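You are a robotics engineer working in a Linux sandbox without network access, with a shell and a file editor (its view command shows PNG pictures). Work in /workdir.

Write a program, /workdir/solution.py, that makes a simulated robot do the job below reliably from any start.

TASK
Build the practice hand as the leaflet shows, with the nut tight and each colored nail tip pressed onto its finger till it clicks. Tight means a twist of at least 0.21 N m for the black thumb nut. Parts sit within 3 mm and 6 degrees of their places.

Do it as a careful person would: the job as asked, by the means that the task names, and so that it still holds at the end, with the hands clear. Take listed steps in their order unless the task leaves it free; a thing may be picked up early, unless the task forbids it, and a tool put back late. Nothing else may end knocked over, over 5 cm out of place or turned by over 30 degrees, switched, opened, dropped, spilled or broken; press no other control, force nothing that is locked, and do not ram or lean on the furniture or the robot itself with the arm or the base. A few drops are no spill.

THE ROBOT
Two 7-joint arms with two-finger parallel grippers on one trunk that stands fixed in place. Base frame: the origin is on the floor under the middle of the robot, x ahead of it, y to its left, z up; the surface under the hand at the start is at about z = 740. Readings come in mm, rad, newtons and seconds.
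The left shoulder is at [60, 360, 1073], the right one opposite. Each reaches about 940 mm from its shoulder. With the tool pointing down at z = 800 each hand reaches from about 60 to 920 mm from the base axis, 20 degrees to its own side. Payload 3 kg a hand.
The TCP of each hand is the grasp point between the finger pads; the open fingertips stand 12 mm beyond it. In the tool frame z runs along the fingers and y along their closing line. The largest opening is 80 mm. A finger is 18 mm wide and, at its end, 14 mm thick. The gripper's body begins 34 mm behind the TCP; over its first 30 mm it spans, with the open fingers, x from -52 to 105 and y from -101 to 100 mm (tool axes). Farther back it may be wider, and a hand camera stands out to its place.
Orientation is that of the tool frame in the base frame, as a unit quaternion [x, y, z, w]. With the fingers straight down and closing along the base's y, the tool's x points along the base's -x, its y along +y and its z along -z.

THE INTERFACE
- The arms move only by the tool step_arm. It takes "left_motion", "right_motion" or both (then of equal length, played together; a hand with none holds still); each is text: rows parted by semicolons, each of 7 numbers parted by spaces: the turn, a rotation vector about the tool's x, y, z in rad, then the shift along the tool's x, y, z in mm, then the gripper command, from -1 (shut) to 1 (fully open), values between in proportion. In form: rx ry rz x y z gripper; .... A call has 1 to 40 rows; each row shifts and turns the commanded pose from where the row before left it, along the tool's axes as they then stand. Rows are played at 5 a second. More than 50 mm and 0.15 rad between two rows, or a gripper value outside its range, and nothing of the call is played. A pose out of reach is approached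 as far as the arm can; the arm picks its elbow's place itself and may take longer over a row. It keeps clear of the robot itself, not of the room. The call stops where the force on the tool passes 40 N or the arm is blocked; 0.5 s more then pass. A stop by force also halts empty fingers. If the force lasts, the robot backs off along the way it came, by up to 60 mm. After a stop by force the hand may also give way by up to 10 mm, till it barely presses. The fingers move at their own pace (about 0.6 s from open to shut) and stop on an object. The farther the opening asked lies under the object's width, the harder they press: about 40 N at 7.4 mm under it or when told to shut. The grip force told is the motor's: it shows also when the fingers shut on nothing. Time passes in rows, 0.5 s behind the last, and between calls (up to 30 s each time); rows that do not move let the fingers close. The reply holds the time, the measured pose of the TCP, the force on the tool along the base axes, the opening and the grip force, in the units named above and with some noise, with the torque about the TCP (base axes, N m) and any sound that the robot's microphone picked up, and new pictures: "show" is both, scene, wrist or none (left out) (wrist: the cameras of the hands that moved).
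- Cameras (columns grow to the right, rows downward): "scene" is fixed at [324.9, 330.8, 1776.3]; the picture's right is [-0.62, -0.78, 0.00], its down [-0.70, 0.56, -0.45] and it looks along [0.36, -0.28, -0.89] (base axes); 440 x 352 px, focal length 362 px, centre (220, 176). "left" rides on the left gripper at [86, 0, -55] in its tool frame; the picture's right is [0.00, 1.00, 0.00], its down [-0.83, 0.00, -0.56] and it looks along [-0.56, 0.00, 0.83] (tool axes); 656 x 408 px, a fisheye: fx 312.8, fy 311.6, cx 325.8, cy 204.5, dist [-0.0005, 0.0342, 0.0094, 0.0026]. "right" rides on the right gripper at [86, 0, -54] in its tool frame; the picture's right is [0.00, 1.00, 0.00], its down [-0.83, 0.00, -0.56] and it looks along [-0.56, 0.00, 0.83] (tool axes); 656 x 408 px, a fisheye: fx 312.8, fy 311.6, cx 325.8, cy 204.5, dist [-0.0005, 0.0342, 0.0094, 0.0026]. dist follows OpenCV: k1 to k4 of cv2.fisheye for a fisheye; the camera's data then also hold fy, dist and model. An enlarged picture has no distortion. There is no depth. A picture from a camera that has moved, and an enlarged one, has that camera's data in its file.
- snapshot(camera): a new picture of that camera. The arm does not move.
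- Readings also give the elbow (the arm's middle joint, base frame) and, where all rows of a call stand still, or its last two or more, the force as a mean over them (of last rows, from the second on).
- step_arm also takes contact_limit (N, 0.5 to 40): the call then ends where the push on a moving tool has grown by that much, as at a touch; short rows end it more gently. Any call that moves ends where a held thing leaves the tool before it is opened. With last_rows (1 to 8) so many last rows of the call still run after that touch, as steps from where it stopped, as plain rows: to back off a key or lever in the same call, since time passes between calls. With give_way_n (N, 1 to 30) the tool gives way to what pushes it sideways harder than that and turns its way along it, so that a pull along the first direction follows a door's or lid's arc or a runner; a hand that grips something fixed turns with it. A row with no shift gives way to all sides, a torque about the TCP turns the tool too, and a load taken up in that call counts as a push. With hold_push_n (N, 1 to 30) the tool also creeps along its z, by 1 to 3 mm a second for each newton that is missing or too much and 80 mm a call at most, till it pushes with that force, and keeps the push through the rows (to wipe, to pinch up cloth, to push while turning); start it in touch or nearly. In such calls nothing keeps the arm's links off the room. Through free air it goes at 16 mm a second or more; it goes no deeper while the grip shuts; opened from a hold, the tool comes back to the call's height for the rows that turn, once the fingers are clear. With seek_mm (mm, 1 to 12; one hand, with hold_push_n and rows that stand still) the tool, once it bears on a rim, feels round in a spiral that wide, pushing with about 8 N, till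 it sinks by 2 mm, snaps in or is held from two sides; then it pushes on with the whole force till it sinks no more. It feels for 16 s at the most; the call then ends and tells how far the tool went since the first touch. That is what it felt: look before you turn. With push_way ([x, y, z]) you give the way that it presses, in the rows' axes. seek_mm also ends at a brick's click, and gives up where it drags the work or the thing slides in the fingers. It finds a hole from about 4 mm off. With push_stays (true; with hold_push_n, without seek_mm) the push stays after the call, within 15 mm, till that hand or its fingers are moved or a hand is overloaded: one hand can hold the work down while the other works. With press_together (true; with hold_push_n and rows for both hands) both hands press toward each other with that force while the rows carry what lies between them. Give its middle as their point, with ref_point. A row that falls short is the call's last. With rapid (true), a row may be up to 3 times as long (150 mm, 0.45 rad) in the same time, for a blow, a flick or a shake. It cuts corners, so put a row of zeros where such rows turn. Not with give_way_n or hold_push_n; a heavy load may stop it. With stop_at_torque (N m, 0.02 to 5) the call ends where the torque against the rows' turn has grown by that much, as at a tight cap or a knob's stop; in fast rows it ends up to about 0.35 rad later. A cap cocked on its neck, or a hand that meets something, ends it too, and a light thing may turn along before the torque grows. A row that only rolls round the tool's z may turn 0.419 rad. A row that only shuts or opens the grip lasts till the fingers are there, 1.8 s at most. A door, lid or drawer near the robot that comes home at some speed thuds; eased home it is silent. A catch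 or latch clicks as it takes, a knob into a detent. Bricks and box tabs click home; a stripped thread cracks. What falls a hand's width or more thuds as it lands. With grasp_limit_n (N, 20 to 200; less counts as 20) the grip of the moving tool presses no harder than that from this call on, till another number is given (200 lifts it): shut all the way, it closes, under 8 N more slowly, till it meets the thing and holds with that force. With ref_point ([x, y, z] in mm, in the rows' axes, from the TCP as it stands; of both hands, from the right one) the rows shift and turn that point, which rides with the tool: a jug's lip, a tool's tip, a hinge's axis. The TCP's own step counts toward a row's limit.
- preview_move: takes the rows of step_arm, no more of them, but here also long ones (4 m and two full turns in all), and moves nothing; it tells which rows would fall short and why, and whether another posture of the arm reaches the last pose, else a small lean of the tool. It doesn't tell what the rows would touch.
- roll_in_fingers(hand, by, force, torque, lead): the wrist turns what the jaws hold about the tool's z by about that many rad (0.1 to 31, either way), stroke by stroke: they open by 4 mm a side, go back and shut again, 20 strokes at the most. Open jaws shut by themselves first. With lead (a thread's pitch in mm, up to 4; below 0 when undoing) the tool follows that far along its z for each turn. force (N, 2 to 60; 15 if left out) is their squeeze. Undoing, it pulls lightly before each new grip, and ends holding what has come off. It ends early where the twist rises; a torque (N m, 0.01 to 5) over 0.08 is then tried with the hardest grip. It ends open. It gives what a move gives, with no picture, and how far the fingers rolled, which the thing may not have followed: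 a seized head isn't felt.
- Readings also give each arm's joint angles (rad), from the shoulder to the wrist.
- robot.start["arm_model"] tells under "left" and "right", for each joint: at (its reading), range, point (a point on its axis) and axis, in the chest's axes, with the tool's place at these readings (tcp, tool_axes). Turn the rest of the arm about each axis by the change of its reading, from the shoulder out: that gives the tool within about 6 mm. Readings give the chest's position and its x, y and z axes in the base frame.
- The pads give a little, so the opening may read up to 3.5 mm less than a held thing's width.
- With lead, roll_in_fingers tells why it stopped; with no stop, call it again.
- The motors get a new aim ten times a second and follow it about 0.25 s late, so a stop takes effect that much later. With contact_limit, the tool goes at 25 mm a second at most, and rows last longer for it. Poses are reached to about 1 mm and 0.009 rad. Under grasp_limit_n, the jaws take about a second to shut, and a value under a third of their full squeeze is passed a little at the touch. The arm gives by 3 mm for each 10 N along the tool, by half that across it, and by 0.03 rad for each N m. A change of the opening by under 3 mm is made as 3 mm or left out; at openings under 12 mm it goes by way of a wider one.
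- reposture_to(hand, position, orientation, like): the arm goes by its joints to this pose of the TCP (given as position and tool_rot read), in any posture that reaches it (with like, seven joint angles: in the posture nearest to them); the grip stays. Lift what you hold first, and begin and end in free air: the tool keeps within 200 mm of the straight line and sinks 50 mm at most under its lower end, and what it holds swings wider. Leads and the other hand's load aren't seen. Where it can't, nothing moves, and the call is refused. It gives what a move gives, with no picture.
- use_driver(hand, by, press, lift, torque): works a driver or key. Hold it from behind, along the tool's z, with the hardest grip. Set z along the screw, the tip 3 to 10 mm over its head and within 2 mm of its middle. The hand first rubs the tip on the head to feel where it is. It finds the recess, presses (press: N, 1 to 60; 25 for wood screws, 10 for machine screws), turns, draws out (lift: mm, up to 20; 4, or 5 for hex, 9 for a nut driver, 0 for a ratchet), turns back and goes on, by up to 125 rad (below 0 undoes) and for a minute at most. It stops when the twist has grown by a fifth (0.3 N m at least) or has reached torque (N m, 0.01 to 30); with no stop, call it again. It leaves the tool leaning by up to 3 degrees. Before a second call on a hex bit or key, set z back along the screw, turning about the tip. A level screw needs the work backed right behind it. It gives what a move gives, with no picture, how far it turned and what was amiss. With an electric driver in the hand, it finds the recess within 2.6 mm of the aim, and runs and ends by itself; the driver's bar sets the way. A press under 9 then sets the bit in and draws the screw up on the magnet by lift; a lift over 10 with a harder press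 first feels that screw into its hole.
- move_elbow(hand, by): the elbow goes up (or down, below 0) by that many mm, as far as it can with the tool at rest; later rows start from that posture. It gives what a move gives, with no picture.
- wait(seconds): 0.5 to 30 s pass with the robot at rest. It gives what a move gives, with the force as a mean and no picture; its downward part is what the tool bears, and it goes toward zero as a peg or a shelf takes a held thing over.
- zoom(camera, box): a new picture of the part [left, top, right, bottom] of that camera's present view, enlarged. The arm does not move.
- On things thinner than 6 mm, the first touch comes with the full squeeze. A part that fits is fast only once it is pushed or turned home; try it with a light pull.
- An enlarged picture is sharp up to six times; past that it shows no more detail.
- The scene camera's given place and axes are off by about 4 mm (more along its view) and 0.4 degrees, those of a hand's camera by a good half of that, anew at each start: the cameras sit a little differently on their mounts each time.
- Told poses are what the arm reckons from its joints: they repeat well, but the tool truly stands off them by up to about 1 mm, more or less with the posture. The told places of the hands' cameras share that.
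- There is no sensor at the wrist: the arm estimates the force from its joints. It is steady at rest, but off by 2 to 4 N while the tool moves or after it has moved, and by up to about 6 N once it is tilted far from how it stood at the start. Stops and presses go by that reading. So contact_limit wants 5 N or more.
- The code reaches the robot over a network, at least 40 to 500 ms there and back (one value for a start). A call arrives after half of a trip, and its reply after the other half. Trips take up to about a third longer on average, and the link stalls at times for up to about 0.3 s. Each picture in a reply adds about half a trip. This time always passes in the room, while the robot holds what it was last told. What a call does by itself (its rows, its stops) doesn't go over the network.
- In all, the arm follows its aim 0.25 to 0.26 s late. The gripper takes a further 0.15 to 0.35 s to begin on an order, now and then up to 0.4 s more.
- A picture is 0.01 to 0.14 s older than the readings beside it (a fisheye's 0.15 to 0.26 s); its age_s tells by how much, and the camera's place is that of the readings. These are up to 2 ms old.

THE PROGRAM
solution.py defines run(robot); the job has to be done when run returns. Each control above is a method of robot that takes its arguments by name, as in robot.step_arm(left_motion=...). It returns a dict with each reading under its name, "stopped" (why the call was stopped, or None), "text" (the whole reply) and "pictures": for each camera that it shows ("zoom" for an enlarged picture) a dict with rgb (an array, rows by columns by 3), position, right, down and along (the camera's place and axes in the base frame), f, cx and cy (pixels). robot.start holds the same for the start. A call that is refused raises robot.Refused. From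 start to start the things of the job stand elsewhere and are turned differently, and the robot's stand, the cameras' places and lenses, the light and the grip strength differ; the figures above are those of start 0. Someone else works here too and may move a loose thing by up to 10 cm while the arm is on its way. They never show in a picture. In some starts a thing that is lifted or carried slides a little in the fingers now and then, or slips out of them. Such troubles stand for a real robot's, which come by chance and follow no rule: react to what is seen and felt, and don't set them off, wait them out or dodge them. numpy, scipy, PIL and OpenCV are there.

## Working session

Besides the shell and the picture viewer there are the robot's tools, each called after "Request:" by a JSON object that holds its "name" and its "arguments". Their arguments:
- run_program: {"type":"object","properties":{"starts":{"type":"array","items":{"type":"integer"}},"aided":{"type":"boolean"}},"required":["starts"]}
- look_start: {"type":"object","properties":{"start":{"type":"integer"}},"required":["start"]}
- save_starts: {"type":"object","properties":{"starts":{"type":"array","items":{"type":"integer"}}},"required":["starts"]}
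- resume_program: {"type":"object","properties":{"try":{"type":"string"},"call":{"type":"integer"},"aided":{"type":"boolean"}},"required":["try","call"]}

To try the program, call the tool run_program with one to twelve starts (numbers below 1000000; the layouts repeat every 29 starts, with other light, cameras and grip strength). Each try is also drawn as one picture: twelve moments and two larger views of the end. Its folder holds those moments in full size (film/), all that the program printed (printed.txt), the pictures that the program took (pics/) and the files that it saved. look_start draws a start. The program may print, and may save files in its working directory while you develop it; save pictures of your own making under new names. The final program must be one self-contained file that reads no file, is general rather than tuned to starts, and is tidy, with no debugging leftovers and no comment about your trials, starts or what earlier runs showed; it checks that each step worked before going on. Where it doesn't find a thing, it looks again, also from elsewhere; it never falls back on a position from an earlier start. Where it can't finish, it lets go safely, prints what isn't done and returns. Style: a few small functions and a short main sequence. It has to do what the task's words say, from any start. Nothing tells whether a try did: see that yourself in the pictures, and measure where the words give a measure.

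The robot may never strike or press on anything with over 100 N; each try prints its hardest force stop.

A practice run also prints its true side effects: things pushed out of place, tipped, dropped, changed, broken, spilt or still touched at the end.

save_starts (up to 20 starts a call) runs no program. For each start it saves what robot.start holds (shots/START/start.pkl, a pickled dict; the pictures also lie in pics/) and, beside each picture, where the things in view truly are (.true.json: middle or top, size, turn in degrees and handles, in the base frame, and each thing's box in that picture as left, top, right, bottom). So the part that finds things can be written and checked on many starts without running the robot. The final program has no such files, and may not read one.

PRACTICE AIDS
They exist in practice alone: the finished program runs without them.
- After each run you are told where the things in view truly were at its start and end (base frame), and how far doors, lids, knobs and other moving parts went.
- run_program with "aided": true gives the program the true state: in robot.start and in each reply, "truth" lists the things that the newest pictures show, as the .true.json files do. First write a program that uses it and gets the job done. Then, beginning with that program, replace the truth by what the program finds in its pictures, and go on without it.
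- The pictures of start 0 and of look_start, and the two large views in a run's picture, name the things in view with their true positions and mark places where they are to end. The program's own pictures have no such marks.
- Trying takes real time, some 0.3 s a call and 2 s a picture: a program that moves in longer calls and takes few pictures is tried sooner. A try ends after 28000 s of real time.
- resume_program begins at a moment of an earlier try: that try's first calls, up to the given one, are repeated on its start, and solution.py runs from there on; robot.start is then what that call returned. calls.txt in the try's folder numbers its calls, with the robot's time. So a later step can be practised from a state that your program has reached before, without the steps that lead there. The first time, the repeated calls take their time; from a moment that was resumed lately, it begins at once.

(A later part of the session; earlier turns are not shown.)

```bash
cd /workdir; cat > ends038.txt <<'EOF'
65 695 -90 -90|695 -90 -90|673 -33 -148|623 -47 -112|616 -76 -97|620 -105 -81|630 -133 -62|691 -90 104|657 -1 -147|582 -33 -112|570 -70 -97|576 -111 -81|595 -147 -64
66 695 -40 -90|695 -41 -90|673 17 -147|623 3 -111|617 -26 -96|620 -55 -80|630 -83 -62|691 -40 5|656 49 -146|582 16 -111|570 -21 -96|576 -61 -81|595 -98 -63
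67 645 -90 -89|644 -90 -90|622 -34 -147|573 -48 -112|566 -77 -96|570 -106 -80|580 -133 -64|641 -90 -3|605 -2 -147|532 -33 -112|520 -71 -96|526 -113 -81|545 -146 -66
68 645 -40 -90|644 -41 -90|623 16 -148|573 3 -112|565 -27 -96|570 -56 -81|580 -83 -63|641 -40 16|606 49 -147|532 17 -112|519 -22 -96|526 -63 -82|545 -97 -65
69 645 -90 -90|645 -91 -90|623 -33 -148|573 -47 -112|566 -77 -96|569 -106 -80|580 -133 -64|641 -90 143|606 -1 -147|532 -33 -113|519 -71 -98|526 -113 -80|545 -147 -65
70 745 -40 -89|744 -40 -90|723 16 -147|673 3 -112|666 -27 -97|670 -55 -82|680 -83 -64|741 -40 -109|705 48 -147|632 17 -113|620 -21 -97|626 -61 -82|645 -97 -65
71 695 60 -90|694 60 -90|674 116 -148|623 103 -113|616 73 -96|620 44 -80|630 16 -62|691 60 -96|657 148 -147|583 117 -112|570 78 -96|576 37 -81|595 2 -63
72 695 60 -90|694 59 -90|673 117 -147|623 103 -112|616 73 -96|619 44 -80|630 17 -63|691 60 99|656 149 -147|582 118 -112|569 78 -96|575 37 -81|595 3 -64
73 695 -41 -90|694 -41 -90|673 16 -148|623 2 -112|616 -27 -96|620 -56 -81|630 -83 -64|691 -40 -177|657 48 -148|582 16 -112|570 -22 -96|576 -62 -82|595 -97 -65
74 695 -40 -90|695 -41 -90|673 16 -148|623 3 -113|616 -27 -96|620 -56 -81|630 -83 -64|691 -40 -69|657 49 -148|582 17 -113|569 -22 -96|576 -62 -81|595 -97 -64
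75 645 10 -90|645 10 -90|623 67 -148|573 53 -111|566 23 -96|569 -6 -80|580 -32 -63|641 10 111|606 99 -148|532 66 -112|520 28 -96|525 -13 -81|545 -46 -65
76 695 110 -90|695 110 -89|673 167 -148|623 153 -113|615 124 -96|619 94 -80|630 67 -63|691 110 -117|656 199 -149|582 168 -113|569 129 -97|575 87 -81|595 53 -63
EOF
python3 meas.py ends038.txt | tail -27; head -5 runs/038_start76/calls.txt | cut -c1-250; grep -n -i -E "snap|heard|hold_push" runs/038_start76/calls.txt | cut -c1-200; ls runs/038_start76 runs/038_start76/pics | head -20
```

```text
offset from place in the stand frame (mm / deg)
         palm      cover      thumb      index     middle       ring     little       teal        red       pink     purple     orange
65   0.0/+0.0   0.0/+0.0   1.3/+0.0   1.5/+0.0   1.5/-1.0   2.0/-1.0   1.8/+1.0   1.4/+1.0   0.9/+0.0   2.2/-1.0   2.0/-1.0   0.9/-1.0
66   0.0/+0.0   1.0/+0.0   1.3/+1.0   1.5/+1.0   2.5/+0.0   2.0/+0.0   1.8/+1.0   0.7/+2.0   1.6/+1.0   1.7/+0.0   2.0/-1.0   1.0/+0.0
67   0.0/+1.0   1.0/+0.0   1.9/+1.0   2.0/+0.0   1.6/+0.0   1.9/+0.0   1.8/-1.0   1.9/+1.0   0.9/+0.0   1.7/+0.0   0.8/-1.0   1.6/-3.0
68   0.0/+0.0   1.4/+0.0   2.1/+0.0   1.5/+0.0   0.9/+0.0   1.9/-1.0   1.8/+0.0   0.7/+1.0   0.9/+0.0   0.9/+0.0   0.8/-2.0   0.9/-2.0
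69   0.0/+0.0   1.0/+0.0   1.3/+0.0   1.5/+0.0   1.6/+0.0   0.9/+0.0   1.8/-1.0   0.7/+1.0   0.9/-1.0   0.8/-2.0   0.8/+0.0   0.9/-2.0
70   0.0/+1.0   1.0/+0.0   2.1/+1.0   1.5/+0.0   1.6/-1.0   2.0/-2.0   1.8/-1.0   1.9/+1.0   0.9/-1.0   1.7/-1.0   2.0/-2.0   0.9/-2.0
71   0.0/+0.0   1.0/+0.0   2.7/+0.0   1.5/-1.0   1.6/+0.0   1.9/+0.0   1.7/+1.0   2.1/+1.0   1.9/+0.0   1.7/+0.0   0.8/-1.0   1.0/+0.0
72   0.0/+0.0   1.4/+0.0   1.3/+1.0   1.5/+0.0   1.6/+0.0   0.9/+0.0   1.8/+0.0   0.7/+1.0   1.1/+0.0   0.9/+0.0   0.3/-1.0   0.9/-1.0
73   1.0/+0.0   1.4/+0.0   2.1/+0.0   2.0/+0.0   1.6/+0.0   1.9/-1.0   1.8/-1.0   2.1/+0.0   1.6/+0.0   1.7/+0.0   1.1/-2.0   0.9/-2.0
74   0.0/+0.0   1.0/+0.0   2.1/+0.0   1.5/-1.0   1.6/+0.0   1.9/-1.0   1.8/-1.0   1.4/+0.0   0.9/-1.0   0.9/+0.0   1.1/-1.0   0.9/-1.0
75   0.0/+0.0   0.0/+0.0   1.3/+0.0   1.5/+1.0   1.6/+0.0   0.9/+0.0   2.3/+0.0   0.7/+0.0   1.6/+0.0   1.7/+0.0   0.3/-1.0   1.6/-2.0
76   0.0/+0.0   0.0/+1.0   1.3/+0.0   1.5/-1.0   0.5/+0.0   0.9/+0.0   1.8/+0.0   0.7/-1.0   1.1/-1.0   0.8/-1.0   0.3/-1.0   0.9/+0.0
offset from place on its base
65              0.0/+0.0   1.3/-0.0   1.5/+0.0   1.5/-1.0   2.0/-1.0   1.8/+1.0   0.3/+1.0   0.6/-0.0   0.4/-0.0   1.0/+0.0   1.2/-2.0
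66              1.0/+0.0   1.3/+1.0   1.5/+1.0   2.5/-0.0   2.0/-0.0   1.8/+1.0   0.5/+1.0   0.4/+0.0   0.8/-0.0   1.4/-1.0   1.2/-1.0
67              1.0/-1.0   1.7/+0.0   2.2/-1.0   1.8/-1.0   2.0/-1.0   1.9/-2.0   0.5/+0.0   1.2/-0.0   1.2/-0.0   1.1/-1.0   0.7/-2.0
68              1.4/+0.0   2.1/-0.0   1.5/+0.0   0.9/-0.0   1.9/-1.0   1.8/+0.0   1.4/+1.0   0.6/-0.0   0.3/-0.0   1.2/-1.0   0.8/-2.0
69              1.0/+0.0   1.3/-0.0   1.5/+0.0   1.6/-0.0   0.9/-0.0   1.8/-1.0   0.7/+1.0   0.6/-1.0   1.4/-2.0   0.1/+0.0   1.0/-1.0
70              1.0/-1.0   2.4/+0.0   2.4/-1.0   1.8/-2.0   2.7/-3.0   1.9/-2.0   1.2/+0.0   0.6/-1.0   0.4/-0.0   1.0/+0.0   1.0/-1.0
71              1.0/+0.0   2.7/-0.0   1.5/-1.0   1.6/-0.0   1.9/-0.0   1.7/+1.0   0.7/+1.0   0.6/+1.0   0.3/-0.0   1.1/-1.0   1.2/-1.0
72              1.4/+0.0   1.3/+1.0   1.5/+0.0   1.6/-0.0   0.9/-0.0   1.8/+0.0   0.5/+0.0   1.2/-0.0   0.8/-0.0   1.1/-1.0   0.8/-1.0
73              1.0/+0.0   1.3/-0.0   1.5/+0.0   1.5/-0.0   2.0/-1.0   2.3/-1.0   0.3/+0.0   0.6/-0.0   0.3/-0.0   1.0/-1.0   1.0/-1.0
74              1.0/+0.0   2.1/-0.0   1.5/-1.0   1.6/-0.0   1.9/-1.0   1.8/-1.0   1.2/+0.0   1.1/+0.0   0.8/-0.0   1.0/+0.0   1.0/+0.0
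75              0.0/+0.0   1.3/-0.0   1.5/+1.0   1.6/-0.0   0.9/-0.0   2.3/+0.0   0.7/+0.0   0.4/-1.0   0.3/-0.0   1.1/-1.0   0.8/-2.0
76              0.0/+1.0   1.3/-0.0   1.5/-1.0   0.5/-0.0   0.9/-0.0   1.8/+0.0   0.7/-1.0   0.9/+0.0   0.3/-1.0   1.1/-1.0   0.8/+0.0
1 1.4 s step_arm
2 3.9 s step_arm
3 4.0 s snapshot
4 4.3 s snapshot
5 13.9 s step_arm
3:3 4.0 s snapshot
4:4 4.3 s snapshot
15:15 36.7 s snapshot
18:18 40.8 s snapshot
22:22 46.9 s snapshot
46:46 110.8 s snapshot
60:60 132.0 s snapshot
81:81 177.6 s snapshot
104:104 219.8 s snapshot
126:126 267.4 s snapshot
150:150 314.9 s snapshot
173:173 363.3 s snapshot
188:188 387.4 s snapshot
211:211 446.7 s snapshot
225:225 474.2 s snapshot
251:251 690.2 s snapshot
254:254 693.2 s snapshot
279:279 738.5 s snapshot
282:282 741.7 s snapshot
285:285 747.1 s snapshot
286:286 747.3 s snapshot
288:288 758.3 s snapshot
290:290 759.9 s snapshot
323:323 820.8 s snapshot
325:325 822.2 s snapshot
351:351 869.6 s snapshot
376:376 917.4 s snapshot
401:401 972.0 s snapshot
runs/038_start76:
calls.txt
film
film.png
pics
printed.txt
solution.py

runs/038_start76/pics:
000_left.json
000_left.png
000_right.json
000_right.png
000_scene.json
000_scene.png
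003_left.json
003_left.png
004_right.json
004_right.png
007_zoom.json
```

View /workdir/runs/038_start76/film.png

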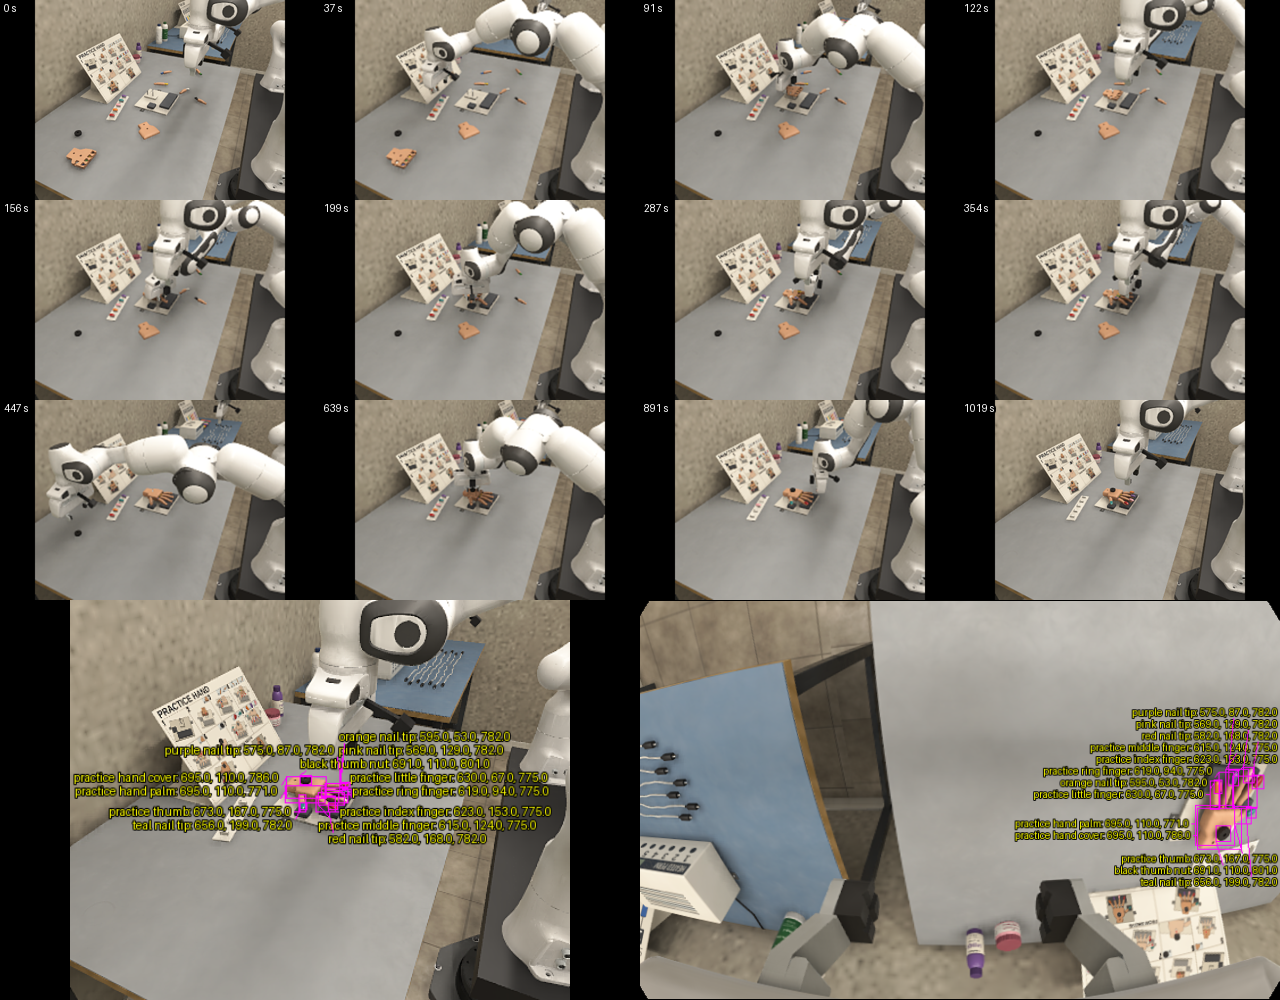

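```bash
cd /workdir; sed -n 258,322p runs/038_start76/calls.txt | tr '\n' ';'; echo; python3 - <<'EOF'
import cv2,glob,numpy as np
fs=[f for f in sorted(glob.glob('runs/038_start76/pics/*_zoom.png')) if 262<=int(f.split('/')[-1][:3])<=322]
ims=[]
for f in fs:
    im=cv2.imread(f)[::-1,::-1]; im=cv2.resize(im,(320,320)); cv2.putText(im,f[-12:-9],(3,16),0,.6,(0,255,255),2); ims.append(im)
while len(ims)%5: ims.append(np.zeros_like(ims[0]))
cv2.imwrite('v/m.png',np.vstack([np.hstack(ims[i:i+5]) for i in range(0,len(ims),5)])); print(len(fs))
EOF
```

```text
258 699.8 s step_arm;259 702.4 s step_arm;260 702.5 s zoom;261 703.8 s step_arm;262 705.2 s step_arm;263 706.6 s step_arm;264 714.7 s step_arm;265 714.8 s zoom;266 715.2 s zoom;267 716.7 s step_arm;268 718.4 s step_arm;269 725.8 s step_arm;270 727.0 s step_arm;271 729.6 s step_arm;272 729.7 s zoom;273 730.0 s zoom;274 732.3 s step_arm;275 734.5 s step_arm;276 736.0 s step_arm;277 736.1 s zoom;278 738.4 s step_arm;279 738.5 s snapshot;280 738.8 s zoom;281 741.6 s step_arm;282 741.7 s snapshot;283 742.0 s zoom;284 747.0 s step_arm;285 747.1 s snapshot;286 747.3 s snapshot;287 758.2 s step_arm;288 758.3 s snapshot;289 759.8 s step_arm;290 759.9 s snapshot;291 760.4 s zoom;292 765.9 s step_arm;293 766.0 s zoom;294 768.6 s step_arm;295 768.7 s zoom;296 770.5 s step_arm;297 772.9 s step_arm;298 773.0 s zoom;299 774.3 s step_arm;300 775.5 s step_arm;301 776.9 s step_arm;302 782.7 s step_arm;303 782.8 s zoom;304 783.2 s zoom;305 784.7 s step_arm;306 786.3 s step_arm;307 793.7 s step_arm;308 794.9 s step_arm;309 797.5 s step_arm;310 800.1 s step_arm;311 802.7 s step_arm;312 802.8 s zoom;313 803.1 s zoom;314 810.4 s step_arm;315 811.6 s step_arm;316 811.7 s zoom;317 812.0 s zoom;318 813.9 s step_arm;319 816.1 s step_arm;320 817.6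 s step_arm;321 817.7 s zoom;322 820.7 s step_arm;
16
```

View /workdir/v/m.png

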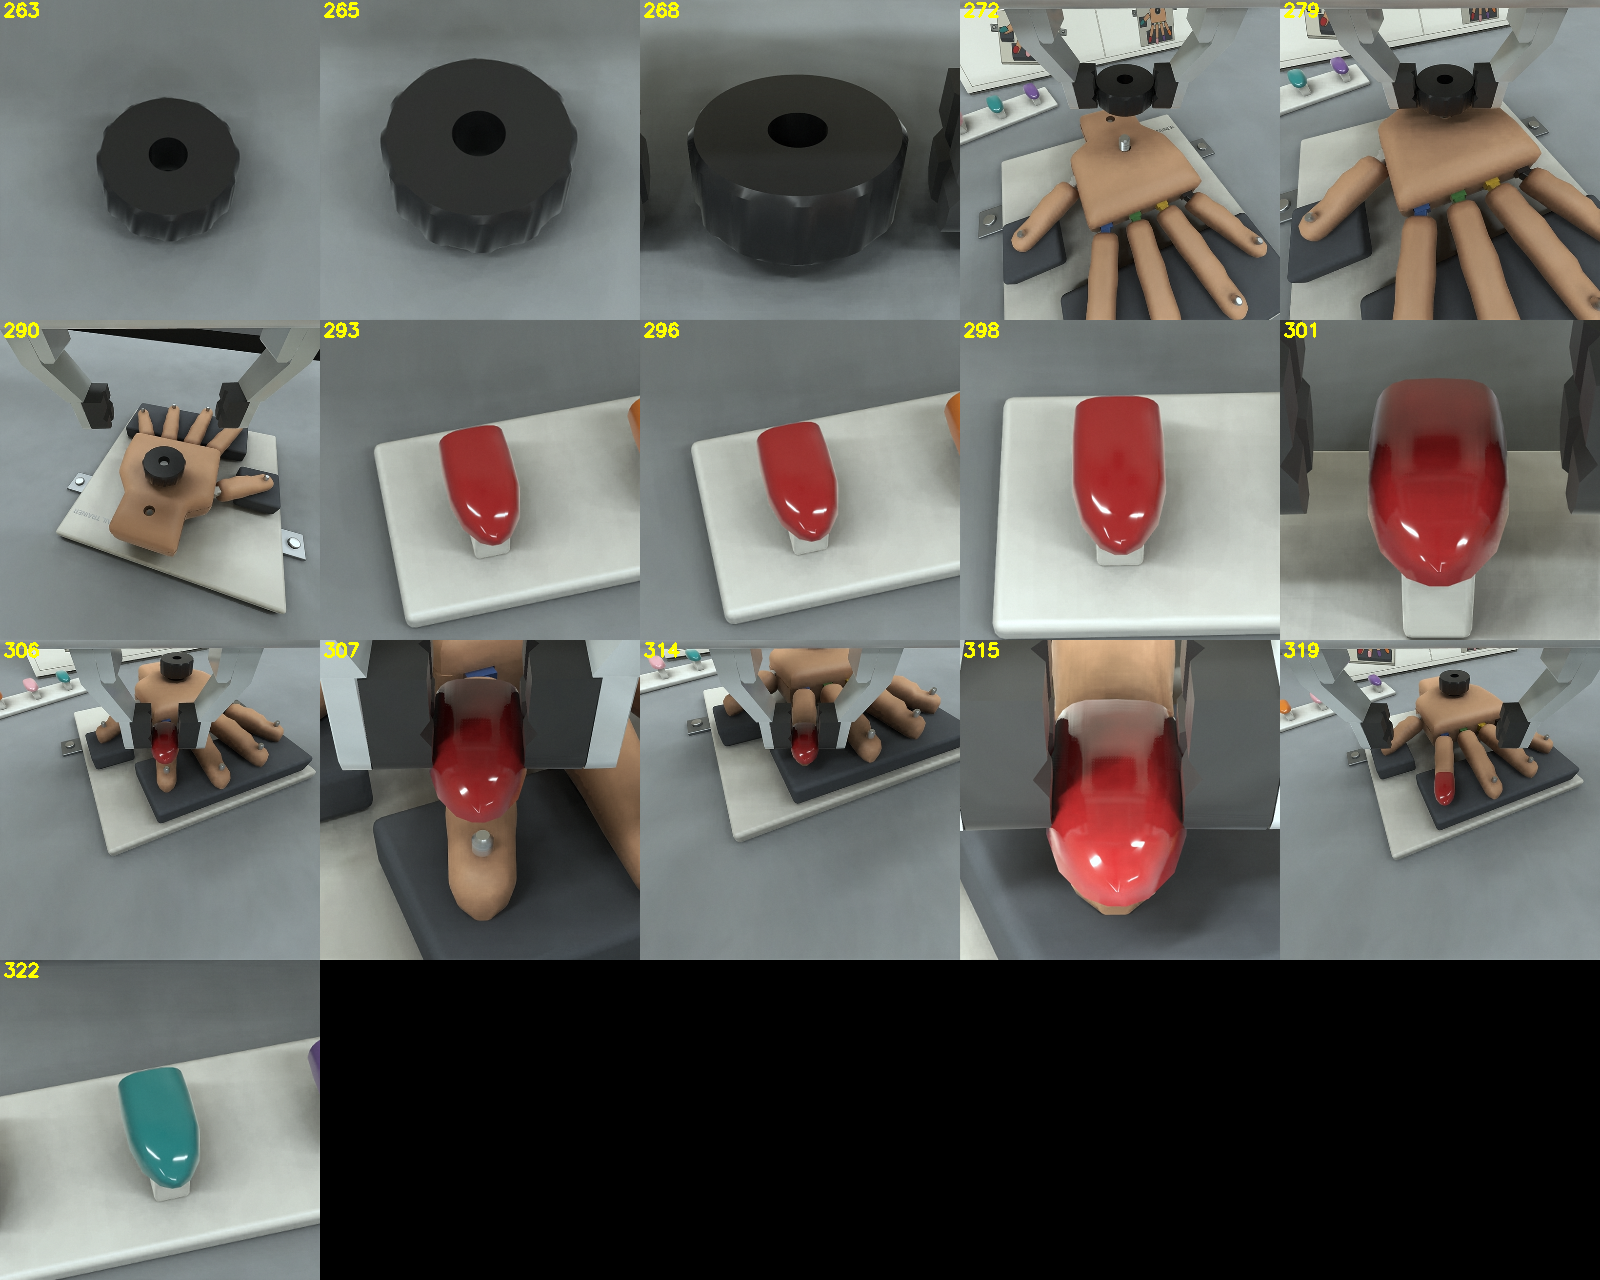

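```bash
cd /workdir; cat > mz.py <<'EOF'
import cv2,glob,numpy as np,sys
d,a,b=sys.argv[1],int(sys.argv[2]),int(sys.argv[3])
fs=[f for f in sorted(glob.glob('runs/%s/pics/*_zoom.png'%d)) if a<=int(f.split('/')[-1][:3])<=b]
ims=[]
for f in fs:
    im=cv2.imread(f)[::-1,::-1]; im=cv2.resize(im,(320,320)); cv2.putText(im,f[-12:-9],(3,16),0,.6,(0,255,255),2); ims.append(im)
while len(ims)%5: ims.append(np.zeros_like(ims[0]))
cv2.imwrite('v/m.png',np.vstack([np.hstack(ims[i:i+5]) for i in range(0,len(ims),5)])); print(len(fs))
EOF
python3 mz.py 038_start76 326 398
```

```text
21
```

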